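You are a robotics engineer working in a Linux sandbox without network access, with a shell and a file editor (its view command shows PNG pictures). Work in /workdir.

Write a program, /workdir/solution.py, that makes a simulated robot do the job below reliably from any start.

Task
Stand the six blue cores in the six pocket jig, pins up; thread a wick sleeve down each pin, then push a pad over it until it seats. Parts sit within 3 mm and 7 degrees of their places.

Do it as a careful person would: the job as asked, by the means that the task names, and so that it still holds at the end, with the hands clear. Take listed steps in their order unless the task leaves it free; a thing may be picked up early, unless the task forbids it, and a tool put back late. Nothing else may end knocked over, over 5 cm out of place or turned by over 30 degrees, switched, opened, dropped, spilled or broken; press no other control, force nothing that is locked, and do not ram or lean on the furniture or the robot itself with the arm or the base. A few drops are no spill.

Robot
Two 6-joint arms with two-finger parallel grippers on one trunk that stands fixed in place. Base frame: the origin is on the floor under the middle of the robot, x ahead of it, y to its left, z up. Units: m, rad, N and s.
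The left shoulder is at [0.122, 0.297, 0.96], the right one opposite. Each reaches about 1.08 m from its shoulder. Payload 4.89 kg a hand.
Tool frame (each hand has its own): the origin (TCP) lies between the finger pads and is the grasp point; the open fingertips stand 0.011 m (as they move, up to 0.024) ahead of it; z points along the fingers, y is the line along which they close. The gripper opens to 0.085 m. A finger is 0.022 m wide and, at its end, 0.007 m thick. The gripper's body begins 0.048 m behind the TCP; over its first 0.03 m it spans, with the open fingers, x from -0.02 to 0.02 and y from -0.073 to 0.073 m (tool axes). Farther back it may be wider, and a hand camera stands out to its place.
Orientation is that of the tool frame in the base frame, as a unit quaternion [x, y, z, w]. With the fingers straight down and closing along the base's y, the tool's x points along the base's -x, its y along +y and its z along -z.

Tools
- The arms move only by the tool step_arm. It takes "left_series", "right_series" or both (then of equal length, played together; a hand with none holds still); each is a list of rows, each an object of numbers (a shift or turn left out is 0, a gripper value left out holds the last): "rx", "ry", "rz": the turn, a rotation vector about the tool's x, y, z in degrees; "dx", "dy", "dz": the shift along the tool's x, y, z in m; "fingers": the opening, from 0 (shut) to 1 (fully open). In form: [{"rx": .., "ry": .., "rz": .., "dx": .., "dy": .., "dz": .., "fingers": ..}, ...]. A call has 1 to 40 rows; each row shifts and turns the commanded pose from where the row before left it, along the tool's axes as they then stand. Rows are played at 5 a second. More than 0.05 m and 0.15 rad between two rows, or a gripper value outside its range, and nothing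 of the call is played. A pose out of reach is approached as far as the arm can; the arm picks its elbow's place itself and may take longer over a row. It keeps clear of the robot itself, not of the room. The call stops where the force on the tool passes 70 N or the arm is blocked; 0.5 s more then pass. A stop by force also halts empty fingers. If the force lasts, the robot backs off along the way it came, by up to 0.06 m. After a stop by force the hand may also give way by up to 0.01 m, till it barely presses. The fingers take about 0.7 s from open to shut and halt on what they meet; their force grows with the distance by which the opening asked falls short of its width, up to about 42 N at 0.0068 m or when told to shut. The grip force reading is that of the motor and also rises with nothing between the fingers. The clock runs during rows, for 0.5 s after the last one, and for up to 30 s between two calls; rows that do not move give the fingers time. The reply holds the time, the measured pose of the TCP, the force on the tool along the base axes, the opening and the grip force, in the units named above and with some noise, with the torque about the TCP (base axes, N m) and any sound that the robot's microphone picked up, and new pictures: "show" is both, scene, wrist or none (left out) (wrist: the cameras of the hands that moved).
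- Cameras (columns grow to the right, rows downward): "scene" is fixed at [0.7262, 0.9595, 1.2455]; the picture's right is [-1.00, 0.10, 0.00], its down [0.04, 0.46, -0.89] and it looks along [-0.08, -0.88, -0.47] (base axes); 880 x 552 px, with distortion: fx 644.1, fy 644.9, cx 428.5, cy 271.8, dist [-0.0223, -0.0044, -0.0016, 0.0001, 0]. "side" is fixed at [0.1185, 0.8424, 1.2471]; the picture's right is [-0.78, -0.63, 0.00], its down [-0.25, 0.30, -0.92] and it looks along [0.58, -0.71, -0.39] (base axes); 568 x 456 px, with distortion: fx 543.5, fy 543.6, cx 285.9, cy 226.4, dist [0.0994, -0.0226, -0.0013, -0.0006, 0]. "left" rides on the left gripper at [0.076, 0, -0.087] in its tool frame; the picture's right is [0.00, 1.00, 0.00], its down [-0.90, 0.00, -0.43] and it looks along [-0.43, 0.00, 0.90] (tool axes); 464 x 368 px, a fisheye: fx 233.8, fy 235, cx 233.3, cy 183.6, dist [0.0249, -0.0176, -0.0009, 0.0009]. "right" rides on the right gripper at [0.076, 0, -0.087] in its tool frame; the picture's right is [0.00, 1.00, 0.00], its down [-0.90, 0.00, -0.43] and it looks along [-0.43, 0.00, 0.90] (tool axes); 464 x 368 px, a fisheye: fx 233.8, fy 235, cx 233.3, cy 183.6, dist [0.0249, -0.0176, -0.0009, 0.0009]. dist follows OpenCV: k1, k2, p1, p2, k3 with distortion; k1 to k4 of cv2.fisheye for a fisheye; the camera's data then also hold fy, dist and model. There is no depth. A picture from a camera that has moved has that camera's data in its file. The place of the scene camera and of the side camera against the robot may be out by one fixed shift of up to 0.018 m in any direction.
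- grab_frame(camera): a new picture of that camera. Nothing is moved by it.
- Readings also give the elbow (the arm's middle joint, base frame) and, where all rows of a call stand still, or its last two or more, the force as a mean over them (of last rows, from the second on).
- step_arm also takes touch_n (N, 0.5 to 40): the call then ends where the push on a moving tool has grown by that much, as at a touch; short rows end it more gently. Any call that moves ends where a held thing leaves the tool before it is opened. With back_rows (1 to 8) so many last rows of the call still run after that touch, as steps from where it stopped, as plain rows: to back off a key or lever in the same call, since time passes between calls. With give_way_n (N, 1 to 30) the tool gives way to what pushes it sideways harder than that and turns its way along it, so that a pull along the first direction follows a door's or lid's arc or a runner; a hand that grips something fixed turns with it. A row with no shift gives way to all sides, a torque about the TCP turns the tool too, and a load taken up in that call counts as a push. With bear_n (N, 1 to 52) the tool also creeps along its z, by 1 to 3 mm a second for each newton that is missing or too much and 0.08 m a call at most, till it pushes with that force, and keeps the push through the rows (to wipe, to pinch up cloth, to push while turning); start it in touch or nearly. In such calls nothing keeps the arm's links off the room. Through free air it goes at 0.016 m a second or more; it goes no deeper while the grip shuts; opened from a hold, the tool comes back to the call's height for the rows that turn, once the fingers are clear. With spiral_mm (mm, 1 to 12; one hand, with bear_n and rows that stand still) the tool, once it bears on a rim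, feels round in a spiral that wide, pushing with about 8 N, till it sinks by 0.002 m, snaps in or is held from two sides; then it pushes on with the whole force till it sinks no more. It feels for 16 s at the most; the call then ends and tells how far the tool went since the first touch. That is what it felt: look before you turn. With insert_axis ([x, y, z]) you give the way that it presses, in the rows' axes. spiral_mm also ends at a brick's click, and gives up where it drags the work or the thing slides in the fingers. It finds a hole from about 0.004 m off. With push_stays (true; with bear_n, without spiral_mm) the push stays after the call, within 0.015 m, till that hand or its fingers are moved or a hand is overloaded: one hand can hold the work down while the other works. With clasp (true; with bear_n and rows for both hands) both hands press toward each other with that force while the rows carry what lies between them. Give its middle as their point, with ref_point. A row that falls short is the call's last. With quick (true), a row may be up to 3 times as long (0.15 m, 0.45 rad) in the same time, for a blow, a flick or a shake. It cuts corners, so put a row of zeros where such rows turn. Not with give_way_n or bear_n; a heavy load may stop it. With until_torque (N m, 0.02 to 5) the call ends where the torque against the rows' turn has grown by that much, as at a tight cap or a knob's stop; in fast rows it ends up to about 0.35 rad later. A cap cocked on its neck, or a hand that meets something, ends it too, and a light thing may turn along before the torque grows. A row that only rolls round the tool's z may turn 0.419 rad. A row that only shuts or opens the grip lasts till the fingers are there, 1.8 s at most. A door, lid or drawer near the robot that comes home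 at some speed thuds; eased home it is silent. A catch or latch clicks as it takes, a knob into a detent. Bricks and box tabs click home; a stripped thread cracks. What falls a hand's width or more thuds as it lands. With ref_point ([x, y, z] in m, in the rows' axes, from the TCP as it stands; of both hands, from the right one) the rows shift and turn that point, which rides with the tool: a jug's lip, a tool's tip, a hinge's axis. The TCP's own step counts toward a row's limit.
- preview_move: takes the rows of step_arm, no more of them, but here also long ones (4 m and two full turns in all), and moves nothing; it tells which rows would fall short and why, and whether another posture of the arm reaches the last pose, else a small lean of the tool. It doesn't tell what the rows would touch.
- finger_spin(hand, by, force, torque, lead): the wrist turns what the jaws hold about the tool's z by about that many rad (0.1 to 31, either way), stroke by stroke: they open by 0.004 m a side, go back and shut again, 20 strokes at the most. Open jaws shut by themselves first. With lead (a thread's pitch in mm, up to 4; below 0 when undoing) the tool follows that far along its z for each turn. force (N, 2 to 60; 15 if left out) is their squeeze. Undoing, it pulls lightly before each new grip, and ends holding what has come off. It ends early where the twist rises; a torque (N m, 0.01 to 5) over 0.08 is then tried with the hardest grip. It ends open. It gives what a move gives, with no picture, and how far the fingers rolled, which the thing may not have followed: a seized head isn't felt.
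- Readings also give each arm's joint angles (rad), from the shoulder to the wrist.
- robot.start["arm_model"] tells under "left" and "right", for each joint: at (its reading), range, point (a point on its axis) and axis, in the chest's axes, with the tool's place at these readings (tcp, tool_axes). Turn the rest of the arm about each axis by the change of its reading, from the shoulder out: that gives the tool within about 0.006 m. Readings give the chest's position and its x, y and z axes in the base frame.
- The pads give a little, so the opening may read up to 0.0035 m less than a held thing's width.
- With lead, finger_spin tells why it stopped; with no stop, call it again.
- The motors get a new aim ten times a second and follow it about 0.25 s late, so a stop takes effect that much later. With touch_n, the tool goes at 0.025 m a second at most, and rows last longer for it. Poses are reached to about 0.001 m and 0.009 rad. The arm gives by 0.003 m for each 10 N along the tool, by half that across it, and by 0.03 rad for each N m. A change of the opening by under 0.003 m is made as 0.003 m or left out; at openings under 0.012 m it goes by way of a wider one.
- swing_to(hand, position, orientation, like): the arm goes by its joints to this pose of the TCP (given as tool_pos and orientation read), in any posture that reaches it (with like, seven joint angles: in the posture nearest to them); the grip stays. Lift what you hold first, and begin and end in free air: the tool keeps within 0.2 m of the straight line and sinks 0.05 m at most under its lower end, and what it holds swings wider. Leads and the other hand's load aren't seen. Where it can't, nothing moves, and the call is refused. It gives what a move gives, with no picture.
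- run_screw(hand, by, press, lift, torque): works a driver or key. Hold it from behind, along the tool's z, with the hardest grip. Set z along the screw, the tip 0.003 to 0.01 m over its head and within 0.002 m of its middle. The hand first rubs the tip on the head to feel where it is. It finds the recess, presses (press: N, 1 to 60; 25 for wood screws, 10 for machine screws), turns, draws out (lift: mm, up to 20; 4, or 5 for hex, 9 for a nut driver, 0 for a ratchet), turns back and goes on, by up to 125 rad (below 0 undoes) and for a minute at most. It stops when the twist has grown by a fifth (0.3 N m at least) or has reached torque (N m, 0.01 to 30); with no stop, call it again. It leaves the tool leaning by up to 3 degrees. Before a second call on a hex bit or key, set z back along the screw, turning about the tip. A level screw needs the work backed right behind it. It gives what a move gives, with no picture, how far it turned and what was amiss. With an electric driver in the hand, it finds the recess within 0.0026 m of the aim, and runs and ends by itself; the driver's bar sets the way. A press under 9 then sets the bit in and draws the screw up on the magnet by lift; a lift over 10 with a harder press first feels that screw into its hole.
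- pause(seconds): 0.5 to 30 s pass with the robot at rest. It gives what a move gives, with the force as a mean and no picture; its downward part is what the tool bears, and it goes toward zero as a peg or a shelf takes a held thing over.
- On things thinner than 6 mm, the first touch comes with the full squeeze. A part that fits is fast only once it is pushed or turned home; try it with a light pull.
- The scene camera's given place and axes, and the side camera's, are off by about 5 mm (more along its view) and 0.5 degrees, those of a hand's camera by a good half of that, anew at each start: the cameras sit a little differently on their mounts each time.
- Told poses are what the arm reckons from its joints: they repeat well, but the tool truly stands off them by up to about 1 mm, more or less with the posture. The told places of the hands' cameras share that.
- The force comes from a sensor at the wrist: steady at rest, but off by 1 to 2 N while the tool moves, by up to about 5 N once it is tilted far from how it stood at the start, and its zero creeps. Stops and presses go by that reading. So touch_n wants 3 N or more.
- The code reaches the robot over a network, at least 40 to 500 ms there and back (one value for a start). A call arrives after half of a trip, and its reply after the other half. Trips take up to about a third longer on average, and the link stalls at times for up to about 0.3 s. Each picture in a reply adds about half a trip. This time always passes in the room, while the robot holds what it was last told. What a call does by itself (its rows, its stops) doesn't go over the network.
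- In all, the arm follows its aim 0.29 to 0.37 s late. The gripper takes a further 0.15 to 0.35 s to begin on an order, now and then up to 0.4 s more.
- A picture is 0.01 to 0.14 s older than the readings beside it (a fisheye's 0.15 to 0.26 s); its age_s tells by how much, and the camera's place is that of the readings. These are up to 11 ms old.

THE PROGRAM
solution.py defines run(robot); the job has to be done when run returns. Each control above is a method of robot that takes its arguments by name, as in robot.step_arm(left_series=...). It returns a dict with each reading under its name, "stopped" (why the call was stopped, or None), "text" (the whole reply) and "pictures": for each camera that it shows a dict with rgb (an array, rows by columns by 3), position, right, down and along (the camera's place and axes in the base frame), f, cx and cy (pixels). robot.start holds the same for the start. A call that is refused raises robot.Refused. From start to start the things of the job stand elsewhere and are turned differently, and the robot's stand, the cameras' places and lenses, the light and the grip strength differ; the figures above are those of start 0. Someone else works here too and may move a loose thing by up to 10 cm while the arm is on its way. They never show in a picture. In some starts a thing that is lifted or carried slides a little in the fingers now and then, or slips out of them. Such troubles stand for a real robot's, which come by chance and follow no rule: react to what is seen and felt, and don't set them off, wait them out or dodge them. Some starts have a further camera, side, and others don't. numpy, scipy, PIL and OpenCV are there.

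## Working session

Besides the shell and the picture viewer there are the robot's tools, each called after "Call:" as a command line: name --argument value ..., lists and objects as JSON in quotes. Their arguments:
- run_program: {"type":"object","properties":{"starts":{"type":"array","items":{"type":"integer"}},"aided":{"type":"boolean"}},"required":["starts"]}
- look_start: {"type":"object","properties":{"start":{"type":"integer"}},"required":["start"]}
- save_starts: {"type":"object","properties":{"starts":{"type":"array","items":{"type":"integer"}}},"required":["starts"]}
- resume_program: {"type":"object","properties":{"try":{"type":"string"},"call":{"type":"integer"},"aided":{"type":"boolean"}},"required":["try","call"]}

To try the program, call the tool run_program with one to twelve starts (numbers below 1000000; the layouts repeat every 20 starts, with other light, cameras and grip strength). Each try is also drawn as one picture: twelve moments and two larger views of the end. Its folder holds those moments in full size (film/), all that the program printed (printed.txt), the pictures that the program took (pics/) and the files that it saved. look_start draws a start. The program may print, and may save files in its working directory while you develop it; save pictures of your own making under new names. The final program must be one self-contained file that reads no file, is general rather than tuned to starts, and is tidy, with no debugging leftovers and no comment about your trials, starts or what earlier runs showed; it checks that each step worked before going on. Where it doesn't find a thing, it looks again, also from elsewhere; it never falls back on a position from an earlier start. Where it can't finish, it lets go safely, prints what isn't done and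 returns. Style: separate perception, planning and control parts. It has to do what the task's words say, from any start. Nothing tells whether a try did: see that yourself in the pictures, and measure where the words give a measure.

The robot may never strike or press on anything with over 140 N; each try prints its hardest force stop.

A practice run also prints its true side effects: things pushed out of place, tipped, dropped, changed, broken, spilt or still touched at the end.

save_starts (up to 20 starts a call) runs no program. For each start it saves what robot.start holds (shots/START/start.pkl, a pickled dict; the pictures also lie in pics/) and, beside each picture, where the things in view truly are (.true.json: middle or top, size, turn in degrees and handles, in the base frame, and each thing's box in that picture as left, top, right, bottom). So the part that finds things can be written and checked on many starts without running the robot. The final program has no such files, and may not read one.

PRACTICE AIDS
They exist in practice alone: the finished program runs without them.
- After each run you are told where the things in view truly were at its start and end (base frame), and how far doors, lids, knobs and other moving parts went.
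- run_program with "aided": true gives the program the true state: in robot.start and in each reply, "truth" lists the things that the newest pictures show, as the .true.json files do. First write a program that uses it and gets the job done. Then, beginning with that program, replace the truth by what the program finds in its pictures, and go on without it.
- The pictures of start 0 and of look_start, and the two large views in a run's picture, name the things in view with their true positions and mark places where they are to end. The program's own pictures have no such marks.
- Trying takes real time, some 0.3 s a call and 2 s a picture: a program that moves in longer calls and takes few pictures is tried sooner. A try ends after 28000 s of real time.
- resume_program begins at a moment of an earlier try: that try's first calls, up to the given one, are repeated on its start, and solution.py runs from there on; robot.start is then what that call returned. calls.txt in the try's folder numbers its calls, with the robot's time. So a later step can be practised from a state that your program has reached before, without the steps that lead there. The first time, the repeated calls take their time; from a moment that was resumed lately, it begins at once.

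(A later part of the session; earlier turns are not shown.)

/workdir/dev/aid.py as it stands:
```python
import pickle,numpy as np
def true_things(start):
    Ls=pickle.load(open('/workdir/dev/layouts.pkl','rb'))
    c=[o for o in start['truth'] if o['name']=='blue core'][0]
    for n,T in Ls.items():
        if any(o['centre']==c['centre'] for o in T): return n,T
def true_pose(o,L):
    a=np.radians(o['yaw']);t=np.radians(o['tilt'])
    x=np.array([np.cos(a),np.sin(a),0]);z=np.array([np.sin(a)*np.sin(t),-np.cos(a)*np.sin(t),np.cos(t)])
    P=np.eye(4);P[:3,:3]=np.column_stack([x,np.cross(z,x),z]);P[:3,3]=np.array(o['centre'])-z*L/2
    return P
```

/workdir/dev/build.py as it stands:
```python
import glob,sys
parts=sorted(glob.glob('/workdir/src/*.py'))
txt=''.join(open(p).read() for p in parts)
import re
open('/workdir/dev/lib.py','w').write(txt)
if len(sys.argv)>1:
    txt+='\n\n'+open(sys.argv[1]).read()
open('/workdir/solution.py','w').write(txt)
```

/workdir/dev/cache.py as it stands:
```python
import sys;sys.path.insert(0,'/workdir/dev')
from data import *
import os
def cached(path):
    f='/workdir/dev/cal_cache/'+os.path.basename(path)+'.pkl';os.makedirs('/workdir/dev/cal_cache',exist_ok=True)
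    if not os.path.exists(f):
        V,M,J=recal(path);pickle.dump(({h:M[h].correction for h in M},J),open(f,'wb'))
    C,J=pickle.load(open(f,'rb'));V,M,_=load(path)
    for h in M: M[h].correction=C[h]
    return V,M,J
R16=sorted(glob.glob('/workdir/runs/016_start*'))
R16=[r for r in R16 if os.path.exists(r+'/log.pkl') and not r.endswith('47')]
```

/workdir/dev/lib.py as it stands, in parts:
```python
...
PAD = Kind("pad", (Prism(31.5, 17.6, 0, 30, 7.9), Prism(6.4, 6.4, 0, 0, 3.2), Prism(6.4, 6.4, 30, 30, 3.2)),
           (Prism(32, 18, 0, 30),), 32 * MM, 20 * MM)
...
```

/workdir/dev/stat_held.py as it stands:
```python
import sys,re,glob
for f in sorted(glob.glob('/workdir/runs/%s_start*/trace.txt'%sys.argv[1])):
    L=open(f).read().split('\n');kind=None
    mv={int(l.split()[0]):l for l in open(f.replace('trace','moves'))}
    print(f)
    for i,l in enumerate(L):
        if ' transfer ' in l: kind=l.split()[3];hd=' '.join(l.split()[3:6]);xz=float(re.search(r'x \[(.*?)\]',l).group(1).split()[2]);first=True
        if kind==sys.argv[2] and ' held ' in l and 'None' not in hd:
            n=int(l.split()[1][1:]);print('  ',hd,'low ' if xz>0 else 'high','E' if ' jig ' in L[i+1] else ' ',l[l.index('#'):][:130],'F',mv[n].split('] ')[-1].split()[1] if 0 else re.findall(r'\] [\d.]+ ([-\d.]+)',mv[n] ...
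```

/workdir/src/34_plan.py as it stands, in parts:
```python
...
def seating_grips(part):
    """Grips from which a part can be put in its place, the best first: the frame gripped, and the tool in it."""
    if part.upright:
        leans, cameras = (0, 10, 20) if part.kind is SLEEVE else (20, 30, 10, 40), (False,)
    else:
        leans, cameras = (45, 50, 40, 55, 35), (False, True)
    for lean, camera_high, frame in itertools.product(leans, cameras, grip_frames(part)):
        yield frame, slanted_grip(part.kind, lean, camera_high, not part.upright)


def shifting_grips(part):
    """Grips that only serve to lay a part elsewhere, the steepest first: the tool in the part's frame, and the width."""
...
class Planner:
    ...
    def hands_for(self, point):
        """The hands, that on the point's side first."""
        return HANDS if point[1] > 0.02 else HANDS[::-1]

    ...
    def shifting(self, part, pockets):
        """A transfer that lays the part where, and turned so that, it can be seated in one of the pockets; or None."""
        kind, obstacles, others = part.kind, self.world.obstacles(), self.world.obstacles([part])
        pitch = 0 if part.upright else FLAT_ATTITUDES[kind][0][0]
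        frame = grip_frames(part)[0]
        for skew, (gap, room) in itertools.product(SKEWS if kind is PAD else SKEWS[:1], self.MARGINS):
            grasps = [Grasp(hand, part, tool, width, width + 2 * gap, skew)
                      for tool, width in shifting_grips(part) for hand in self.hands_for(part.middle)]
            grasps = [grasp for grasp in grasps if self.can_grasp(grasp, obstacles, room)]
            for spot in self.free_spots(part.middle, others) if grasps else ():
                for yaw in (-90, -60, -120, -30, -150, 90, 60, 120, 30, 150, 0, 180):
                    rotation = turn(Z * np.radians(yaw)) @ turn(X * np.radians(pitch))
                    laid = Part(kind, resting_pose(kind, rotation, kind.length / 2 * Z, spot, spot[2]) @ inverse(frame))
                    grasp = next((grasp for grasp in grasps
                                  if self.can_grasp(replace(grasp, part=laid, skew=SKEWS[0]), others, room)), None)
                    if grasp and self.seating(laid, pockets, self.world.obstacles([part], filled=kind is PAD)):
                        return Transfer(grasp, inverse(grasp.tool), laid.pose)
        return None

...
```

```bash
cd /workdir && python3 dev/stat_held.py 017 pad | cut -c1-150 | head -120
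```

```text
/workdir/runs/017_start1/trace.txt
   pad right 5 low    #228   held [0.58 0.55 1.42] [ 0.55 -0.1   0.18] 30.8 T:[  -5.3 -106.8  -40.7] yaw -90/51 tilt 90/90 F ['1.4']
   pad right 5 low  E #229   held [ 0.55  0.56 -0.63] [-0.15  0.07 -0.22] 30.8 T:[ -75.2 -324.  -104.3] yaw 16/90 tilt 90/0 F ['2.1']
   pad right 5 low    #231   held [ 0.56  0.57 -0.25] [ 0.02  0.04 -0.09] 30.8 T:[ -77.  -323.6  -86.7] yaw 16/90 tilt 90/1 F ['2.6']
   pad right 3 low    #259   held [0.56 0.54 1.56] [ 0.58 -0.15  0.15] 30.5 T:[-0.1  0.1 -0.3] yaw -90/89 tilt 90/90 F ['1.1']
   pad right 3 low  E #260   held [0.56 0.37 1.18] [-0.22  0.07 -0.38] 30.5 T:[-0.2  0.2 -0.5] yaw -91/90 tilt 180/0 F ['0.9']
   pad right 3 low    #262   held [0.51 0.39 1.8 ] [ 0.01  0.06 -0.16] 30.5 T:[-0.4 -0.1 -0.9] yaw -91/90 tilt 180/0 F ['0.9']
   pad right 1 low    #279   held [ 0.66  0.67 -0.01] [ 0.06 -0.1  -0.02] 30.8 T:[-0.2  0.1 -0.1] yaw 16/-164 tilt 90/90 F ['1.7']
   pad right 1 low  E #280   held [0.48 0.44 2.25] [ 0.12  0.09 -0.13] 30.8 T:[ 0.2  0.7 -0.1] yaw -90/90 tilt 179/0 F ['1.5']
   pad right 1 low    #282   held [0.51 0.39 2.31] [ 0.1  -0.04 -0.16] 30.8 T:[ 0.6  0.6 -0.7] yaw -90/90 tilt 179/0 F ['1.3']
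   pad right 0 low    #299   held [0.64 0.61 0.87] [ 0.56 -0.09  0.11] 30.8 T:[-0.7  0.7 -0.6] yaw -150/30 tilt 91/90 F ['1.0']
   pad right 0 low  E #300   held [ 0.59  0.62 -0.63] [ 0.01 -0.08 -0.28] 30.8 T:[ 1.2  0.  -1. ] yaw -90/90 tilt 179/0 F ['1.7']
   pad right 0 low    #302   held [ 0.55  0.57 -0.4 ] [ 0.16  0.11 -0.19] 30.8 T:[ 1.1  0.5 -1.4] yaw -90/90 tilt 179/0 F ['1.6']
   pad right 2 high   #319   held [ 0.59  0.6  -1.17] [-0.44 -0.15 -0.52] 30.8 T:[-1.4  0.6 -0.6] yaw -90/-91 tilt 90/90 F ['0.7']
   pad right 2 high E #320   held [0.56 0.58 0.06] [ 0.32  0.04 -0.03] 30.8 T:[0.2 0.5 0.6] yaw 91/90 tilt 0/0 F ['0.6']
   pad right 2 high   #322   held [ 0.57  0.59 -0.23] [ 0.16 -0.01 -0.15] 30.8 T:[-0.4 -0.4  0.3] yaw 91/90 tilt 0/0 F ['0.9']
   pad right 4 high   #509   held [ 0.54  0.53 -1.25] [-0.59 -0.19 -0.41] 30.8 T:[-1.   0.1 -0.5] yaw 85/-94 tilt 90/90 F ['2.1']
   pad right 4 high E #510   held [0.57 0.56 0.16] [ 0.2  -0.   -0.08] 30.8 T:[ 0.5 -0.4  1. ] yaw -90/90 tilt 180/0 F ['1.7']
   pad right 4 high   #512   held [ 0.58  0.58 -0.11] [ 0.09  0.02 -0.16] 30.8 T:[-0.1  0.   0.6] yaw -89/90 tilt 180/0 F ['2.7']
/workdir/runs/017_start22/trace.txt
   pad left 0 low    #221   held [ 0.53  0.62 -2.99] [-1.01  0.17 -0.39] 30.4 T:[-0.7 -0.1  1.6] yaw -48/-48 tilt 90/91 F ['1.2']
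   pad left 0 low  E #222   held [0.61 0.63 0.32] [-0.08 -0.12  0.21] 30.4 T:[-1.5  0.2  0.7] yaw 89/90 tilt 1/0 F ['1.4']
   pad left 0 low    #224   held [ 0.55  0.55 -1.84] [-0.15 -0.03  0.19] 30.4 T:[-1.3 -0.3  0.5] yaw 89/90 tilt 2/0 F ['0.6']
   pad left 2 low    #238   held [ 0.36  0.5  -2.55] [-0.64 -0.05 -0.47] 28.4 T:[0.4 0.9 2.6] yaw 166/167 tilt 90/90 F ['1.0']
   pad left 2 low    #241   held [ 0.06  0.15 14.31] [ 0.    0.04 14.31] 28.7 T:[-10.3 -96.3 -40.4] yaw 89/90 tilt 0/0 F ['0.1']
   pad left 2 low    #266   held [ 0.49  0.6  -1.91] [-0.63 -0.13 -0.56] 29.9 T:[0.5 0.2 2.3] yaw 166/167 tilt 91/90 F ['0.7']
   pad left 2 low  E #267   held [0.45 0.48 0.83] [0.13 0.07 0.45] 29.9 T:[-0.1 -0.1  0.4] yaw 75/91 tilt 1/0 F ['1.8']
   pad left 2 low    #269   held [ 0.53  0.51 -1.84] [-0.01  0.05  0.14] 30.4 T:[-0.8 -0.1  0.3] yaw 74/90 tilt 1/0 F ['2.2']
   pad left 5 low    #294   held [ 0.54  0.55 -1.26] [-0.32 -0.1  -0.22] 30.4 T:[ 0.3 -0.2  0.4] yaw 52/52 tilt 90/90 F ['0.9']
   pad left 5 low  E #295   held [ 0.63  0.66 -1.11] [-0.29 -0.02 -0.36] 30.4 T:[ 0.1 -0.1  0. ] yaw 89/90 tilt 1/0 F ['1.3']
   pad left 5 low    #297   held [ 0.58  0.6  -0.36] [ 0.09 -0.06 -0.15] 30.4 T:[ 0.5 -0.5 -0.3] yaw 89/90 tilt 1/0 F ['0.8']
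   pad left 3 low    #314   held [ 0.7   0.66 -1.92] [-0.91 -0.14 -0.56] 30.7 T:[-0.8 -0.  -1.6] yaw -90/90 tilt 91/90 F ['1.6']
   pad left 3 low  E #315   held [0.63 0.63 0.06] [0.04 0.04 0.07] 31.3 T:[ 3.5  0.1 -1.2] yaw -90/90 tilt 178/0 F ['2.3']
   pad left 3 low    #317   held [0.43 0.34 3.7 ] [0.23 0.17 0.37] 30.7 T:[ 3.3  0.1 -1.4] yaw -90/90 tilt 176/0 F ['0.6']
   pad right 4 low    #466   held [ 0.62  0.62 -0.24] [-0.02 -0.13 -0.11] 30.4 T:[-1.3  0.1 -1.7] yaw -90/90 tilt 91/90 F ['2.0']
   pad right 4 low  E #467   held [0.24 0.47 4.45] [0.16 0.15 4.45] 30.4 T:[ 2.1  0.5 -1.4] yaw -89/90 tilt 176/0 F ['0.8']
   pad right 4 low    #469   held [0.1  0.37 9.63] [0.64 0.03 9.63] 29.9 T:[-4.5  0.3  1.2] yaw -89/90 tilt 180/1 F ['0.9']
   pad right 1 low    #496   held [ 0.67  0.68 -0.08] [-0.02 -0.07 -0.02] 29.9 T:[0.6 0.2 0.8] yaw -167/12 tilt 90/90 F ['1.8']
   pad right 1 low  E #497   held [ 0.39  0.53 -1.46] [-0.24 -0.02 -0.21] 29.9 T:[-0.1  0.6 -0.5] yaw -91/90 tilt 179/1 F ['1.2']
   pad right 1 low    #499   held [0.34 0.39 1.39] [-0.14  0.08 -0.3 ] 30.4 T:[-0.8  0.3 -0.9] yaw -91/90 tilt 180/0 F ['1.5']
/workdir/runs/017_start4/trace.txt
   pad left 0 low    #184   held [ 0.58  0.64 -1.94] [-0.66 -0.12 -0.45] 30.4 T:[-0.  -0.9  0.8] yaw 20/20 tilt 90/90 F ['1.0']
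   pad left 0 low  E #185   held [0.42 0.46 1.28] [-0.04 -0.08 -0.07] 30.4 T:[-0.8 -0.3  0.2] yaw 89/90 tilt 0/0 F ['1.1']
   pad left 0 low    #187   held [ 0.54  0.6  -1.35] [-0.34  0.03 -0.44] 30.4 T:[-0.6 -0.1  0.3] yaw 89/90 tilt 1/0 F ['1.1']
   pad right 5 high   #205   held [ 0.53  0.62 -1.41] [-0.34  0.06 -0.58] 30.8 T:[-1.2 -0.5 -0.2] yaw 117/-63 tilt 90/91 F ['1.6']
   pad right 5 high E #206   held [ 0.51  0.53 -0.36] [-0.08 -0.11 -0.12] 30.8 T:[0.3 0.4 2.2] yaw -90/90 tilt 180/0 F ['2.3']
   pad right 5 high   #208   held [0.54 0.55 0.05] [ 0.12 -0.02 -0.  ] 30.8 T:[0.4 0.  2.2] yaw -90/90 tilt 180/0 F ['2.3']
   pad right 3 low    #227   held [ 0.6   0.58 -0.56] [-0.33  0.05 -0.15] 30.8 T:[-0.2  1.1 -1.7] yaw -148/31 tilt 91/90 F ['1.6']
   pad right 3 low  E #228   held [ 0.59  0.6  -0.74] [-0.31  0.13 -0.15] 30.4 T:[ 4.  -0.8 -0.8] yaw -91/90 tilt 178/0 F ['1.4']
   pad right 3 low    #230   held [ 0.29  0.34 -2.62] [-0.09  0.02 -0.1 ] 30.4 T:[ 3.8  0.2 -0.1] yaw -90/90 tilt 166/0 F ['1.2']
   pad right 3 low    #233   held [0.17 0.19 0.66] [0.23 0.03 0.17] 29.2 T:[ -0.1   0.3 -49.6] yaw -99/90 tilt 180/0 F ['0.1']
   pad right 2 low    #258   held [ 0.62  0.63 -0.05] [ 0.01 -0.05  0.01] 30.4 T:[0.5 0.2 0.7] yaw 35/35 tilt 90/90 F ['1.4']
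   pad right 2 low  E #259   held [ 0.55  0.61 -1.32] [-0.37  0.03 -0.34] 30.4 T:[-0.3  0.5  0.3] yaw 88/90 tilt 0/0 F ['1.1']
   pad right 2 low    #261   held [ 0.57  0.6  -0.65] [-0.05  0.06 -0.23] 30.4 T:[ 0.  -0.  -0.5] yaw 88/90 tilt 0/0 F ['1.1']
/workdir/runs/017_start6/trace.txt
   pad left 0 low    #264   held [0.47 0.54 1.89] [ 0.58 -0.01  0.54] 30.4 T:[ 0.4 -0.2  0.7] yaw -93/-93 tilt 90/91 F ['1.1']
   pad left 0 low  E #265   held [0.46 0.49 0.93] [ 0.13 -0.1   0.37] 30.4 T:[-0.3 -0.1  1.6] yaw 75/90 tilt 1/0 F ['0.8']
   pad left 0 low    #267   held [0.44 0.46 0.45] [ 0.16 -0.01  0.22] 30.4 T:[0.1 0.1 1.2] yaw 75/90 tilt 1/0 F ['0.6']
   pad left 5 low    #291   held [0.46 0.54 1.54] [ 0.36 -0.09  0.36] 28.7 T:[ 0.9 -0.1  1. ] yaw -136/-136 tilt 90/90 F ['1.9']
   pad left 5 low  E #292   held [ 0.56  0.61 -1.2 ] [-0.35  0.13 -0.37] 28.7 T:[ 0.5  0.7 -0. ] yaw 92/90 tilt 1/0 F ['1.5']
   pad left 5 low    #294   held [0.55 0.35 1.88] [ 0.01  0.05 -0.12] 28.4 T:[-0.3  0.5  0.1] yaw 92/90 tilt 1/0 F ['1.2']
   pad right 3 low    #309   held [0.61 0.61 0.83] [ 0.33 -0.01  0.22] 30.7 T:[0.8 0.8 0.5] yaw 158/158 tilt 90/90 F ['1.3']
   pad right 3 low  E #310   held [0.53 0.41 0.78] [-0.37  0.08 -0.42] 30.7 T:[-0.5  0.5 -0. ] yaw 92/90 tilt 0/0 F ['1.3']
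   pad right 3 low    #312   held [0.52 0.44 1.53] [ 0.12  0.01 -0.21] 30.7 T:[-0.3  0.7 -0. ] yaw 92/90 tilt 0/0 F ['1.3']
   pad right 1 low    #558   held [0.59 0.62 1.16] [ 0.36 -0.17  0.37] 30.4 T:[-0.6 -0.4  0.5] yaw -90/-90 tilt 90/90 F ['1.1']
   pad right 1 low  E #559   held [ 0.52  0.57 -1.24] [-0.31  0.   -0.42] 30.4 T:[-0.   0.8 -0.2] yaw 92/90 tilt 0/0 F ['0.9']
   pad right 1 low    #561   held [0.53 0.41 2.02] [ 0.09  0.09 -0.18] 30.4 T:[-0.4  0.2 -0.7] yaw 92/90 tilt 0/0 F ['0.8']
```

```bash
cd /workdir && cat dev/t_held.py; cat dev/data.py; cat dev/mont.py
```

```text
from cache import *
from mont import mont
what=sys.argv[1];ims=[];lab=[];E=[]
for r in R16:
    V,M,J=cached(r);D={}
    for k,v in enumerate(V):
        if not(v.tag.startswith(what) and v.tag.endswith('above')): continue
        kind=KIND[what];l=V[k-1]
        if not l.tag.endswith('lifted'): continue
        P0=nearest_true(l,kind,l.tool[:3,3]);P=nearest_true(v,kind,v.tool[:3,3])
        if P is None or P0 is None or np.linalg.norm(P[:3,3]-v.tool[:3,3])>0.06: continue
        h0=inverse(l.tool)@P0
        if kind is not CORE and h0[2,2]>0: h0=h0@make_pose(Z*kind.length,turn(Y*np.pi))
        m=Part(kind,h0).middle*[1,0,1];z=unit(h0[:3,2]*[1,0,1]);x=Y*(np.sign(h0[1,0]) or 1)
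        h0=make_pose(m-z*kind.length/2,np.column_stack([x,np.cross(z,x),z]))
        f,s=measure_held(v,Part(kind,h0))
        c=Part(kind,P).middle;e0=(Part(kind,v.tool@h0).middle-c)*1000;e=(Part(kind,v.tool@f).middle-c)*1000
        tl=lambda P:np.degrees(np.arcsin(P[0,2]))
        tt=np.degrees(np.arccos(abs(P[2,2])))
        high=(v.eye-v.tool[:3,3])[0]>-0.08
        bad=abs(e[0])>1.7 or abs(e[2])>2 or abs(abs(tl(v.tool@f))-tt)>2.5
        E.append([high,*e0,*e])
        if bad: print(r[-2:],v.tag,'high' if high else 'low ','prior',e0.round(1),'fit',e.round(1),'tilt prior %.1f fit %.1f true %.0f'%(tl(v.tool@h0),tl(v.tool@f),tt),TRACE['held'])
        if bad: ims.append(overlay(v,[(kind.looks,v.tool@f),(kind.looks,v.tool@h0)],c,50,3.6));lab.append(r[-2:]+v.tag)
E=np.array(E)
for h in(0,1): print(h,(E[:,0]==h).sum(),np.median(E[E[:,0]==h],0)[1:],E[E[:,0]==h].std(0)[1:])
if ims: mont(ims[:10],'/tmp/m_%s.png'%what,5,1,lab)
import pickle,sys,glob,json
sys.path.insert(0,'/workdir/dev')
from lib import *
def survey_dir(n):
    return sorted(glob.glob('/workdir/runs/00[789]_start%d'%n))[-1]
def load(path,cal=True):
    d=pickle.load(open(path+'/log.pkl','rb'))
    M={}
    for h,(nom,cor,J) in d['cal'].items():
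        M[h]=Mount(nom,cor if cal else np.eye(4),cal)
    V=[]
    for t,h,tag,pic,op,truth in d['views']:
        v=View(pic,M[h],op);v.tag=tag;v.hand=h;v.time=t;v.truth=truth;V.append(v)
    return V,M,{h:c[2] for h,c in d['cal'].items()}
def truth0(n):
    out={}
    for f in glob.glob('/workdir/shots/%d/**/*.true.json'%n,recursive=True):
        t=json.load(open(f))
        for o in (t if isinstance(t,list) else t['things']):
            out[(o['name'],tuple(o.get('centre',o.get('top'))))]=o
    return list(out.values())
def bgr(v): return np.clip(v.rgb[...,::-1],0,255).astype(np.uint8).copy()
import lib,copy
lib.trace=lambda *a:None
def recal(path):
    V,M,J=load(path,False);J2={}
    for h in HANDS:
        J2[h]=calibrate([v for v in V if v.hand==h and v.tag=='cal'],J[h]);M[h].calibrated=True
    for v in V: v._clear=None
    return V,M,J2
def overlay(v,items,centre=None,half=50,s=5):
    c=v.project(items[0][1][:3,3] if centre is None else centre);x0,y0=(np.rint(c)-half).astype(int)
    im=cv2.copyMakeBorder(bgr(v),300,300,300,300,0)[max(y0+300,0):y0+300+2*half,max(x0+300,0):x0+300+2*half]
    if im.shape[:2]!=(2*half,2*half): return np.zeros((2*half*s,2*half*s,3),np.uint8)
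    im=cv2.resize(im,None,fx=s,fy=s,interpolation=cv2.INTER_CUBIC)
    for k,(solids,pose) in enumerate(items):
        p,_,_=outline(solids,v,pose)
        if len(p)==0: continue
        for q in (v.project(apply(pose,p))-[x0,y0]+0.5)*s-0.5: cv2.circle(im,tuple(np.rint(q*4).astype(int)),4,[(0,0,255),(0,255,255),(255,0,255)][k%3],-1,cv2.LINE_AA,2)
    return im
from aid import true_pose
NAME={'core':'blue core','sleeve':'long wick sleeve','pad':'bored pad'}
KIND={'core':CORE,'sleeve':SLEEVE,'pad':PAD}
def truths(v,kind): return [true_pose(o,kind.length) for o in v.truth or [] if o['name']==NAME[kind.name]]
def nearest_true(v,kind,p):
    T=truths(v,kind)
    return min(T,key=lambda P:np.linalg.norm(Part(kind,P).middle-p)) if T else None
def free6(P,kind,s=0.005,a=0.1): return motions(Part(kind,P).middle,np.eye(3)*s,np.eye(3)*a)
import sys,cv2,numpy as np
def mont(ims,out,cols=2,s=2,labels=None):
    ims=[cv2.resize(i,None,fx=s,fy=s,interpolation=cv2.INTER_CUBIC) if s!=1 else i.copy() for i in ims]
    h=max(i.shape[0] for i in ims);w=max(i.shape[1] for i in ims)
    rows=(len(ims)+cols-1)//cols
    M=np.zeros((rows*h,cols*w,3),np.uint8)
    for k,i in enumerate(ims):
        M[k//cols*h:k//cols*h+i.shape[0],k%cols*w:k%cols*w+i.shape[1]]=i
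        if labels: cv2.putText(M,str(labels[k]),(k%cols*w+3,k//cols*h+14),0,0.45,(0,255,255),1)
    cv2.imwrite(out,M)
if __name__=='__main__':
    mont([cv2.imread(f) for f in sys.argv[4:]],sys.argv[1],int(sys.argv[2]),float(sys.argv[3]),[f.split('/')[-1] for f in sys.argv[4:]])
```

```bash
cd /workdir && cat dev/t_plan.py; cat dev/mk_worlds.py | head -40; cat dev/t_dbg.py | head -40; python3 - <<'E'
import re,glob,collections
c=collections.Counter()
for f in glob.glob('/workdir/runs/017_start*/moves.txt'):
    for l in open(f):
        m=re.search(r'\] \[.*?\] ([\d.]+) ([-\d.]+) ',l)
        if m:
            w,F=float(m.group(1)),float(m.group(2))
            if 0.033<w<0.06 or 0.007<w<0.02: c[F]+=1
print(sorted(c.items()))
E
```

```text
import sys,time;sys.path.insert(0,'/workdir/dev')
from data import *
from aid import *
Ls=pickle.load(open('/workdir/dev/layouts.pkl','rb'))
K={'blue core':CORE,'long wick sleeve':SLEEVE,'bored pad':PAD}
def world_of(n):
    J={h:c[2] for h,c in pickle.load(open(survey_dir(n)+'/log.pkl','rb'))['cal'].items()};j=np.round(J['left'][:3,3]/0.01)*0.01;j[2]=0.786
    W=World();W.jig=jig_pose(j,np.pi/2)
    W.loose=[Part(K[o['name']],true_pose(o,K[o['name']].length)) for o in Ls[n] if o['name'] in K]
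    C=sorted([p for p in W.loose if p.kind is CORE],key=lambda p:p.pose[0,2])
    mid=np.mean([p.middle for p in C],0);a=np.arctan2(*(np.mean([p.middle for p in C[:3]],0)-mid)[1::-1])
    W.holders['tray']=Part(TRAY,make_pose([*mid[:2],0.76],turn(Z*a)))
    S=[p for p in W.loose if p.kind is SLEEVE];mid=np.mean([p.middle for p in S],0)
    W.holders['rack']=Part(RACK,make_pose([*mid[:2],0.76],S[0].pose[:3,:3]))
    return W
def seen_world(n):
    J,L=pickle.load(open('/workdir/dev/cal_cache/world%d.pkl'%n,'rb'));W=World();W.jig=J;KK={k.name:k for k in(*LAYERS,RACK,TRAY)}
    for k,p in L:
        if KK[k] in LAYERS: W.loose.append(Part(KK[k],p))
        else: W.holders[KK[k]]=Part(KK[k],p)
    return W
if __name__=='__main__':
  for n in map(int,sys.argv[1:]) if len(sys.argv)>1 else range(20):
    W=seen_world(n);st=pickle.load(open('shots/%d/start.pkl'%n,'rb'));kin={h:Kinematics(st,h) for h in HANDS}
    P=Planner(W,kin);line=[];t0=time.time()
    pads=[p for p in W.loose if p.kind is PAD]
    for p in pads:
        if not P.seating(p,range(6),W.obstacles(pads,True)):
            T=P.shifting(p,range(6));line.append('early%s:%s'%((apply(inverse(W.bench),p.middle)*1000).round()[:2],T and (T.grasp.hand[0],round(T.grasp.width*1000),np.degrees(T.grasp.skew),(T.grasp.pose[:3,2]).round(2),round((T.grasp.opening-T.grasp.width)*500,1),(apply(inverse(W.bench),Part(PAD,T.goal).middle)*1000).round()[:2])))
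            if T: p.pose=T.goal
    for kind in LAYERS:
      line.append('|')
      while W.waiting(kind):
        C=sorted([p for p in W.loose if p.kind is kind],key=lambda p:-p.middle[1])
        T=P.next_transfer(kind)
        if T is None: line.append('STUCK%s'%[(apply(inverse(W.bench),p.middle)*1000).round() for p in C]);break
        g=T.grasp;p=g.part;lean=np.degrees(np.arccos(abs(g.tool[2,2])))
        tool=T.goal@inverse(T.held);above=shifted(tool,Z*(0.04 if T.pocket is None else ENTRY_HEIGHT[kind]-(T.goal[2,3]-W.jig[2,3])))
        W.loose.remove(p);path=plan_path(Body(kin[g.hand],g.width,Part(kind,T.held),0.3),shifted(g.pose,Z*HOVER),above,W.transit_obstacles());W.loose.append(p)
        line.append('%s%s:%d%s%s%s'%(g.hand[0],'S' if T.pocket is None else T.pocket,round(lean),'h' if tool[2,0]>0.05 else '','!'*(int(g.opening-g.width<0.008)+int(g.opening-g.width<0.006)),'' if path else 'NOPATH'))
        if T.pocket is None: p.pose=T.goal
        else: W.loose.remove(p);W.stacks[T.pocket].append(Part(kind,W.pocket(T.pocket)@make_pose(Z*kind.seat)))
    pr=[P.over_pocket(i,0.05,0.008,[(0,),(180,)],HANDS) for i in range(6)]
    sq=[P.over_pocket(i,0.038,0.034,[(y+60,y) for y in(90,-90)],HANDS) for i in range(6)]
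    f=lambda o:'-' if o is None else o[0][0]+'%d'%round(np.degrees(np.arccos(-o[1][2,2])))
    print(n,W.jig[0,3].round(2),' '.join(line),'NOPRESS'*(None in pr+sq),'%.0fs'%(time.time()-t0),flush=True)
from cache import *
import t_plan,time
for n in map(int,sys.argv[1:]):
    V,M,J=cached(survey_dir(n));V=[v for v in V if v.tag!='park'];W=World();W.jig=J['left'];T=t_plan.world_of(n);t=time.time()
    log=[];lib.trace=lambda *a:log.append(a)
    O=Overhead(V,W.jig,W.furniture(),0.014)
    for kind,sg in((RACK,1),(TRAY,-1)): W.holders[kind]=O.find_holder(V,kind,sg)
    W.loose=find_racked(V,W.holders[RACK])
    for kind in(CORE,PAD): W.loose+=find_loose(kind,O,V,W.floor_under,W.loose)
    err={k:[min(np.linalg.norm(p.middle-q.middle) for p in W.loose if p.kind is k)*1000 for q in T.loose if q.kind is k] for k in LAYERS}
    R=np.array([a[1:] for a in log if a[0]=='  racked'])
    print(n,[sum(p.kind is k for p in W.loose) for k in LAYERS],[round(max(err[k]),1) for k in LAYERS],'racked',R[:,0].min().round(2),R[:,1].max().round(2),'pads',np.sort([max(a[3][:2]) for a in log if a[:2]==('  spot','pad')])[::-1][4:9],'%.0fs'%(time.time()-t),flush=True)
    pickle.dump((W.jig,[(p.kind.name,p.pose) for p in W.loose+list(W.holders.values())]),open('/workdir/dev/cal_cache/world%d.pkl'%n,'wb'))
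from t_plan import *
def why(B,pose,O):
    j=B.kinematics.reach(pose)
    if j is None: return 'reach %s'%(B.kinematics.solve(pose),)
    D=[(O.distances(apply(pose,c)).min(1)-m) for c,m in zip(B.clouds,B.margins)];D=np.array(D);h,o=np.unravel_index(D.argmin(),D.shape)
    return 'clr %.1f hand %d obst %d %.1f'%(B.clearance(pose,O)*1000,h,o,D.min()*1000)
if __name__=='__main__':
  for n in (0,10,11,16,9):
    W=world_of(n);st=pickle.load(open('shots/%d/start.pkl'%n,'rb'));kin={h:Kinematics(st,h) for h in HANDS};P=Planner(W,kin);O=W.obstacles()
    for p in [p for p in W.loose if p.kind is CORE]:
        if n and P.seating(p): continue
        print(n,(p.middle*1000).round(),'axis',p.pose[:3,2].round(2))
        if n==0:
          for lean in(45,55):
            for high in(False,True):
                g=p.pose@grip_frames(p)[0]@slanted_grip(CORE,lean,high,True)
                print('   ',lean,high,why(P.body('left',0.038),g,O))
        else:
          G=[Grasp(h,p,t,w,w+0.01) for t,w in shifting_grips(p) for h in HANDS];G=[g for g in G if P.can_grasp(g,O,0.0006)]
          print('    shifts',[(g.hand[0],round(np.degrees(np.arccos(-g.tool[2,2])))) for g in G],'spots',[(apply(inverse(W.bench),s)*1000).round()[:2] for s in P.free_spots(p.middle,W.obstacles(p))][:5])
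[(0.0, 669), (0.1, 719), (0.2, 95), (0.3, 7), (0.4, 5), (0.5, 2), (0.6, 1), (0.7, 2), (1.0, 1), (1.1, 2), (1.2, 3), (1.3, 5), (1.5, 2), (1.7, 1), (1.8, 1), (1.9, 1), (2.4, 1), (3.2, 1), (3.3, 1), (3.7, 1), (8.2, 1), (8.5, 1), (8.8, 1), (9.0, 1), (9.1, 1), (9.4, 1), (9.6, 1), (10.3, 2), (10.4, 1), (11.6, 1), (11.7, 1), (12.2, 1), (12.5, 1), (13.4, 1), (13.5, 2), (13.7, 1), (13.8, 1), (13.9, 1), (14.1, 1), (14.3, 2), (14.6, 1), (14.7, 2), (15.8, 1), (17.4, 1), (18.1, 1)]
```

```bash
cd /workdir && cp -r src old/src_019 && python3 - <<'E'
import re
p='src/34_plan.py';s=open(p).read()
s=s.replace("""        leans, cameras = (45, 50, 40, 55, 35), (False, True)
""","""        leans, cameras = (45, 50, 40, 55, 35), (True,) if part.kind is PAD else (False, True)
""")
s=s.replace("""                      for tool, width in shifting_grips(part) for hand in self.hands_for(part.middle)]""","""                      for hand in self.hands_for(part.middle) for tool, width in shifting_grips(part)]""")
open(p,'w').write(s)
p='dev/t_plan.py';s=open(p).read()
s=s.replace("np.arccos(-o[1][2,2])","np.arccos(-o[1][0][2,2])").replace("'h' if tool[2,0]>0.05","'h' if tool[2,0]>0.05")
open(p,'w').write(s)
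E
python3 dev/build.py dev/exp_job.py; (python3 dev/t_plan.py 0 1 2 3 4 5 6 7 8 9 > /tmp/a.txt & python3 dev/t_plan.py 10 11 12 13 14 15 16 17 18 19 > /tmp/b.txt; wait); cat /tmp/a.txt /tmp/b.txt | sed 's/| l[0-9]:0[^|]*|/|/' | cut -c1-330
```

```text
Still running in the background as job /tmp/bash_jobs.1000/809d20492fa4 (pid 5445).
```

```bash
cat /tmp/a.txt /tmp/b.txt | cut -c1-400; nproc
```

```text
0 0.84 early[-196.   13.]:('r', 32, array([0., 0., 0.]), array([ 0., -0., -1.]), np.float64(5.0), array([-290.,   70.])) | l0:45h! l1:45! l2:45h l3:45 l4:50! l5:45 | l0:0 l1:0 l5:0 l4:0 l3:0 l2:0 | r4:45h r3:45h r2:45h r1:45h r0:45h STUCK[array([-356.,   37.,    9.])]  325s
1 0.79 early[-352.   11.]:('r', 32, array([0., 0., 0.]), array([ 0.11, -0.14, -0.98]), np.float64(5.0), array([-370.,   50.])) early[-194.  -18.]:('r', 32, array([0., 0., 0.]), array([ 0.39, -0.63, -0.67]), np.float64(5.0), array([-190.,  170.])) | l0:45h! l1:45! l2:45h l3:50 l4:45! l5:55 | l0:0 l1:0 l5:0 l4:0 r3:0 r2:0 | r5:45h r4:45h r3:50h r2:45h r1:45h r0:45h  7s
2 0.74 early[  12. -125.]:('l', 32, array([0., 0., 0.]), array([-0., -0., -1.]), np.float64(5.0), array([-30., 170.])) | l0:45h! l1:45! l2:45h l3:45 l4:45h! l5:45! | l5:0 r4:0 r3:0 r2:0 r1:0 r0:0 | l0:45h l1:45h l2:45h l4:45h r5:45h r3:45h  8s
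3 0.79 early[ 26. -91.]:('l', 30, array([0., 0., 0.]), array([-0.04, -0.  , -1.  ]), np.float64(5.0), array([-110.,   90.])) early[-400.  -24.]:('r', 30, array([0., 0., 0.]), array([ 0.56,  0.32, -0.77]), np.float64(3.5), array([-390.,   50.])) early[-469.   -0.]:('r', 30, array([0., 0., 0.]), array([-0.06, -0.01, -1.  ]), np.float64(5.0), array([-450.,  130.])) | l0:45h!! l1:45! l2:45 l3:45 l4:45
4 0.79 | l0:45! l1:45! l2:45 l3:45 l4:45! lS:70h r5:45 | l0:0 l1:0 l5:0 l4:0 r3:0 r2:0 | l0:45h r5:45h r4:45h r3:45h r2:45h r1:45h  7s
5 0.79 | l0:45h!! l1:45! l2:45h l3:45 l4:45h! l5:45! | l0:0 l1:0 l5:0 l4:0 r3:0 r2:0 | l0:45h r5:45h r4:45h r3:50h r2:45h r1:45h  7s
6 0.89 | l0:45!! l1:45 l2:45h! lS:90 l3:45 lS:90h l4:40h lS:90 l5:45 | l3:0 l5:0 l4:0 l1:10 r0:10 r2:20 | l0:45h l1:45h r5:45h r4:45h r3:45h r2:45h  7s
7 0.84 | l0:45h! l1:45! l2:45h l3:45 l4:45! l5:45 | l1:0 l2:0 l5:0 l4:0 r0:0 r3:10 | l4:45h l0:50h r5:45h r3:45h r2:45h r1:45h!!  7s
8 0.69 early[-179.  -35.]:('r', 30, array([0., 0., 0.]), array([ 0.2 ,  0.01, -0.98]), np.float64(2.5), array([-190.,  150.])) | l0:45! l1:45!! l2:45 l3:45 l4:45! l5:40h! | l0:0 l5:0 l4:0 r3:0 r2:0 r1:0 | l0:45h l4:45h r5:45h r3:50h r2:45h r1:45h  7s
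10 0.79 early[ 64. -74.]:('l', 32, array([0., 0., 0.]), array([ 0., -0., -1.]), np.float64(5.0), array([170., 110.])) | l0:45! l1:45h l2:50 l3:45h! l4:55 lS:70 r5:45 | l0:0 l1:0 l5:0 l4:0 r3:0 r2:0 | l0:45h l1:45h!! r5:45h r4:45h r3:45h r2:45h  6s
11 0.69 early[   6. -143.]:('l', 32, array([0., 0., 0.]), array([ 0.4 , -0.3 , -0.87]), np.float64(5.0), array([130.,  90.])) | l0:55!! l1:45!! l2:50 l3:45 l4:45 l5:45! | l0:0 l5:0 l4:0 r3:0 r2:0 r1:0 | l0:45h l1:45h r5:45h r4:45h r3:45h r2:45h  5s
12 0.74 early[  9. -73.]:('l', 32, array([0., 0., 0.]), array([ 0., -0., -1.]), np.float64(5.0), array([-110.,   90.])) | l0:45h! l1:45! l2:45h l3:45 r4:40! l5:35 | l0:0 l1:0 l2:0 l5:0 l4:0 l3:0 | r5:45h r4:45h r3:45h r2:45h r1:50h r0:45h  6s
13 0.84 early[-179.   18.]:('r', 30, array([0., 0., 0.]), array([ 0.  , -0.17, -0.98]), np.float64(5.0), array([-270.,  170.])) | l0:45! l1:45! l2:45 l3:45 l4:45! l5:55! | l1:0 l2:0 l5:0 l4:0 l3:0 r0:0 | l0:45h r5:45h r4:45h r3:45h r2:45h r1:45h  6s
14 0.74 early[-64.  43.]:('l', 30, array([0., 0., 0.]), array([ 0.35, -0.04, -0.94]), np.float64(5.0), array([-110.,  170.])) early[-430.  -20.]:('r', 30, array([0., 0., 0.]), array([ 0.17, -0.03, -0.98]), np.float64(5.0), array([-430.,   50.])) | l0:45! l1:45! l2:45 l3:45 l4:45 lS:70h r5:45 | l0:0 l1:0 l2:0 l5:0 l4:0 l3:0 | l0:45h l2:45h r5:45h r4:50h r3:45h r1:45h  7s
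15 0.79 | l0:45! l1:45! l2:45 l3:45 l4:45 lS:90h l5:45 | l0:0 l1:0 l5:0 l4:0 l3:0 l2:0 | l0:45h l2:45h r5:45h r4:45h r3:45h r1:45h  7s
16 0.84 early[-178.  -32.]:None early[-354.  -14.]:('r', 30, array([0., 0., 0.]), array([ 0.47,  0.43, -0.77]), np.float64(5.0), array([-370.,   50.])) | l0:55h!! l1:50! l2:45h l3:50 l4:55 lS:90h l5:45 | l0:0 l5:0 l4:0 l3:0 l2:0 r1:10 | l2:45h r4:45h r3:45h r1:45h r0:45h STUCK[array([-178.,  -32.,   11.])]  12s
17 0.69 early[-43. -65.]:('r', 30, array([0., 0., 0.]), array([ 0., -0., -1.]), np.float64(5.0), array([-210.,   90.])) | l0:50! l1:45!! l3:50 l2:45 l4:45! l5:40h! | l0:0 l1:0 l2:0 l5:0 l4:0 r3:0 | r5:45h r4:45h r3:45h r2:45h r1:45h r0:45h  6s
18 0.84 early[-118.   41.]:('r', 30, array([0., 0., 0.]), array([ 0.5 , -0.24, -0.83]), np.float64(5.0), array([-230.,  170.])) | l0:45h! l1:45! l2:45h l3:45 l4:45 l5:45 | l0:0 l5:0 l4:0 l3:0 r2:10 r1:10 | l0:45h r5:45h r4:45h r3:45h r2:45h r1:45h  6s
19 0.79 early[  46. -102.]:('l', 32, array([0., 0., 0.]), array([ 0., -0., -1.]), np.float64(5.0), array([130., 170.])) early[-203.   67.]:('r', 32, array([0., 0., 0.]), array([-0., -0., -1.]), np.float64(5.0), array([-210.,   90.])) | l0:45h!! l1:45! l2:45 l3:45 l4:45h l5:45 | l0:0 l1:0 l5:0 l4:0 r3:0 r2:0 | l0:45h r5:45h r4:45h r3:45h r2:45h r1:45h  6s
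2
```

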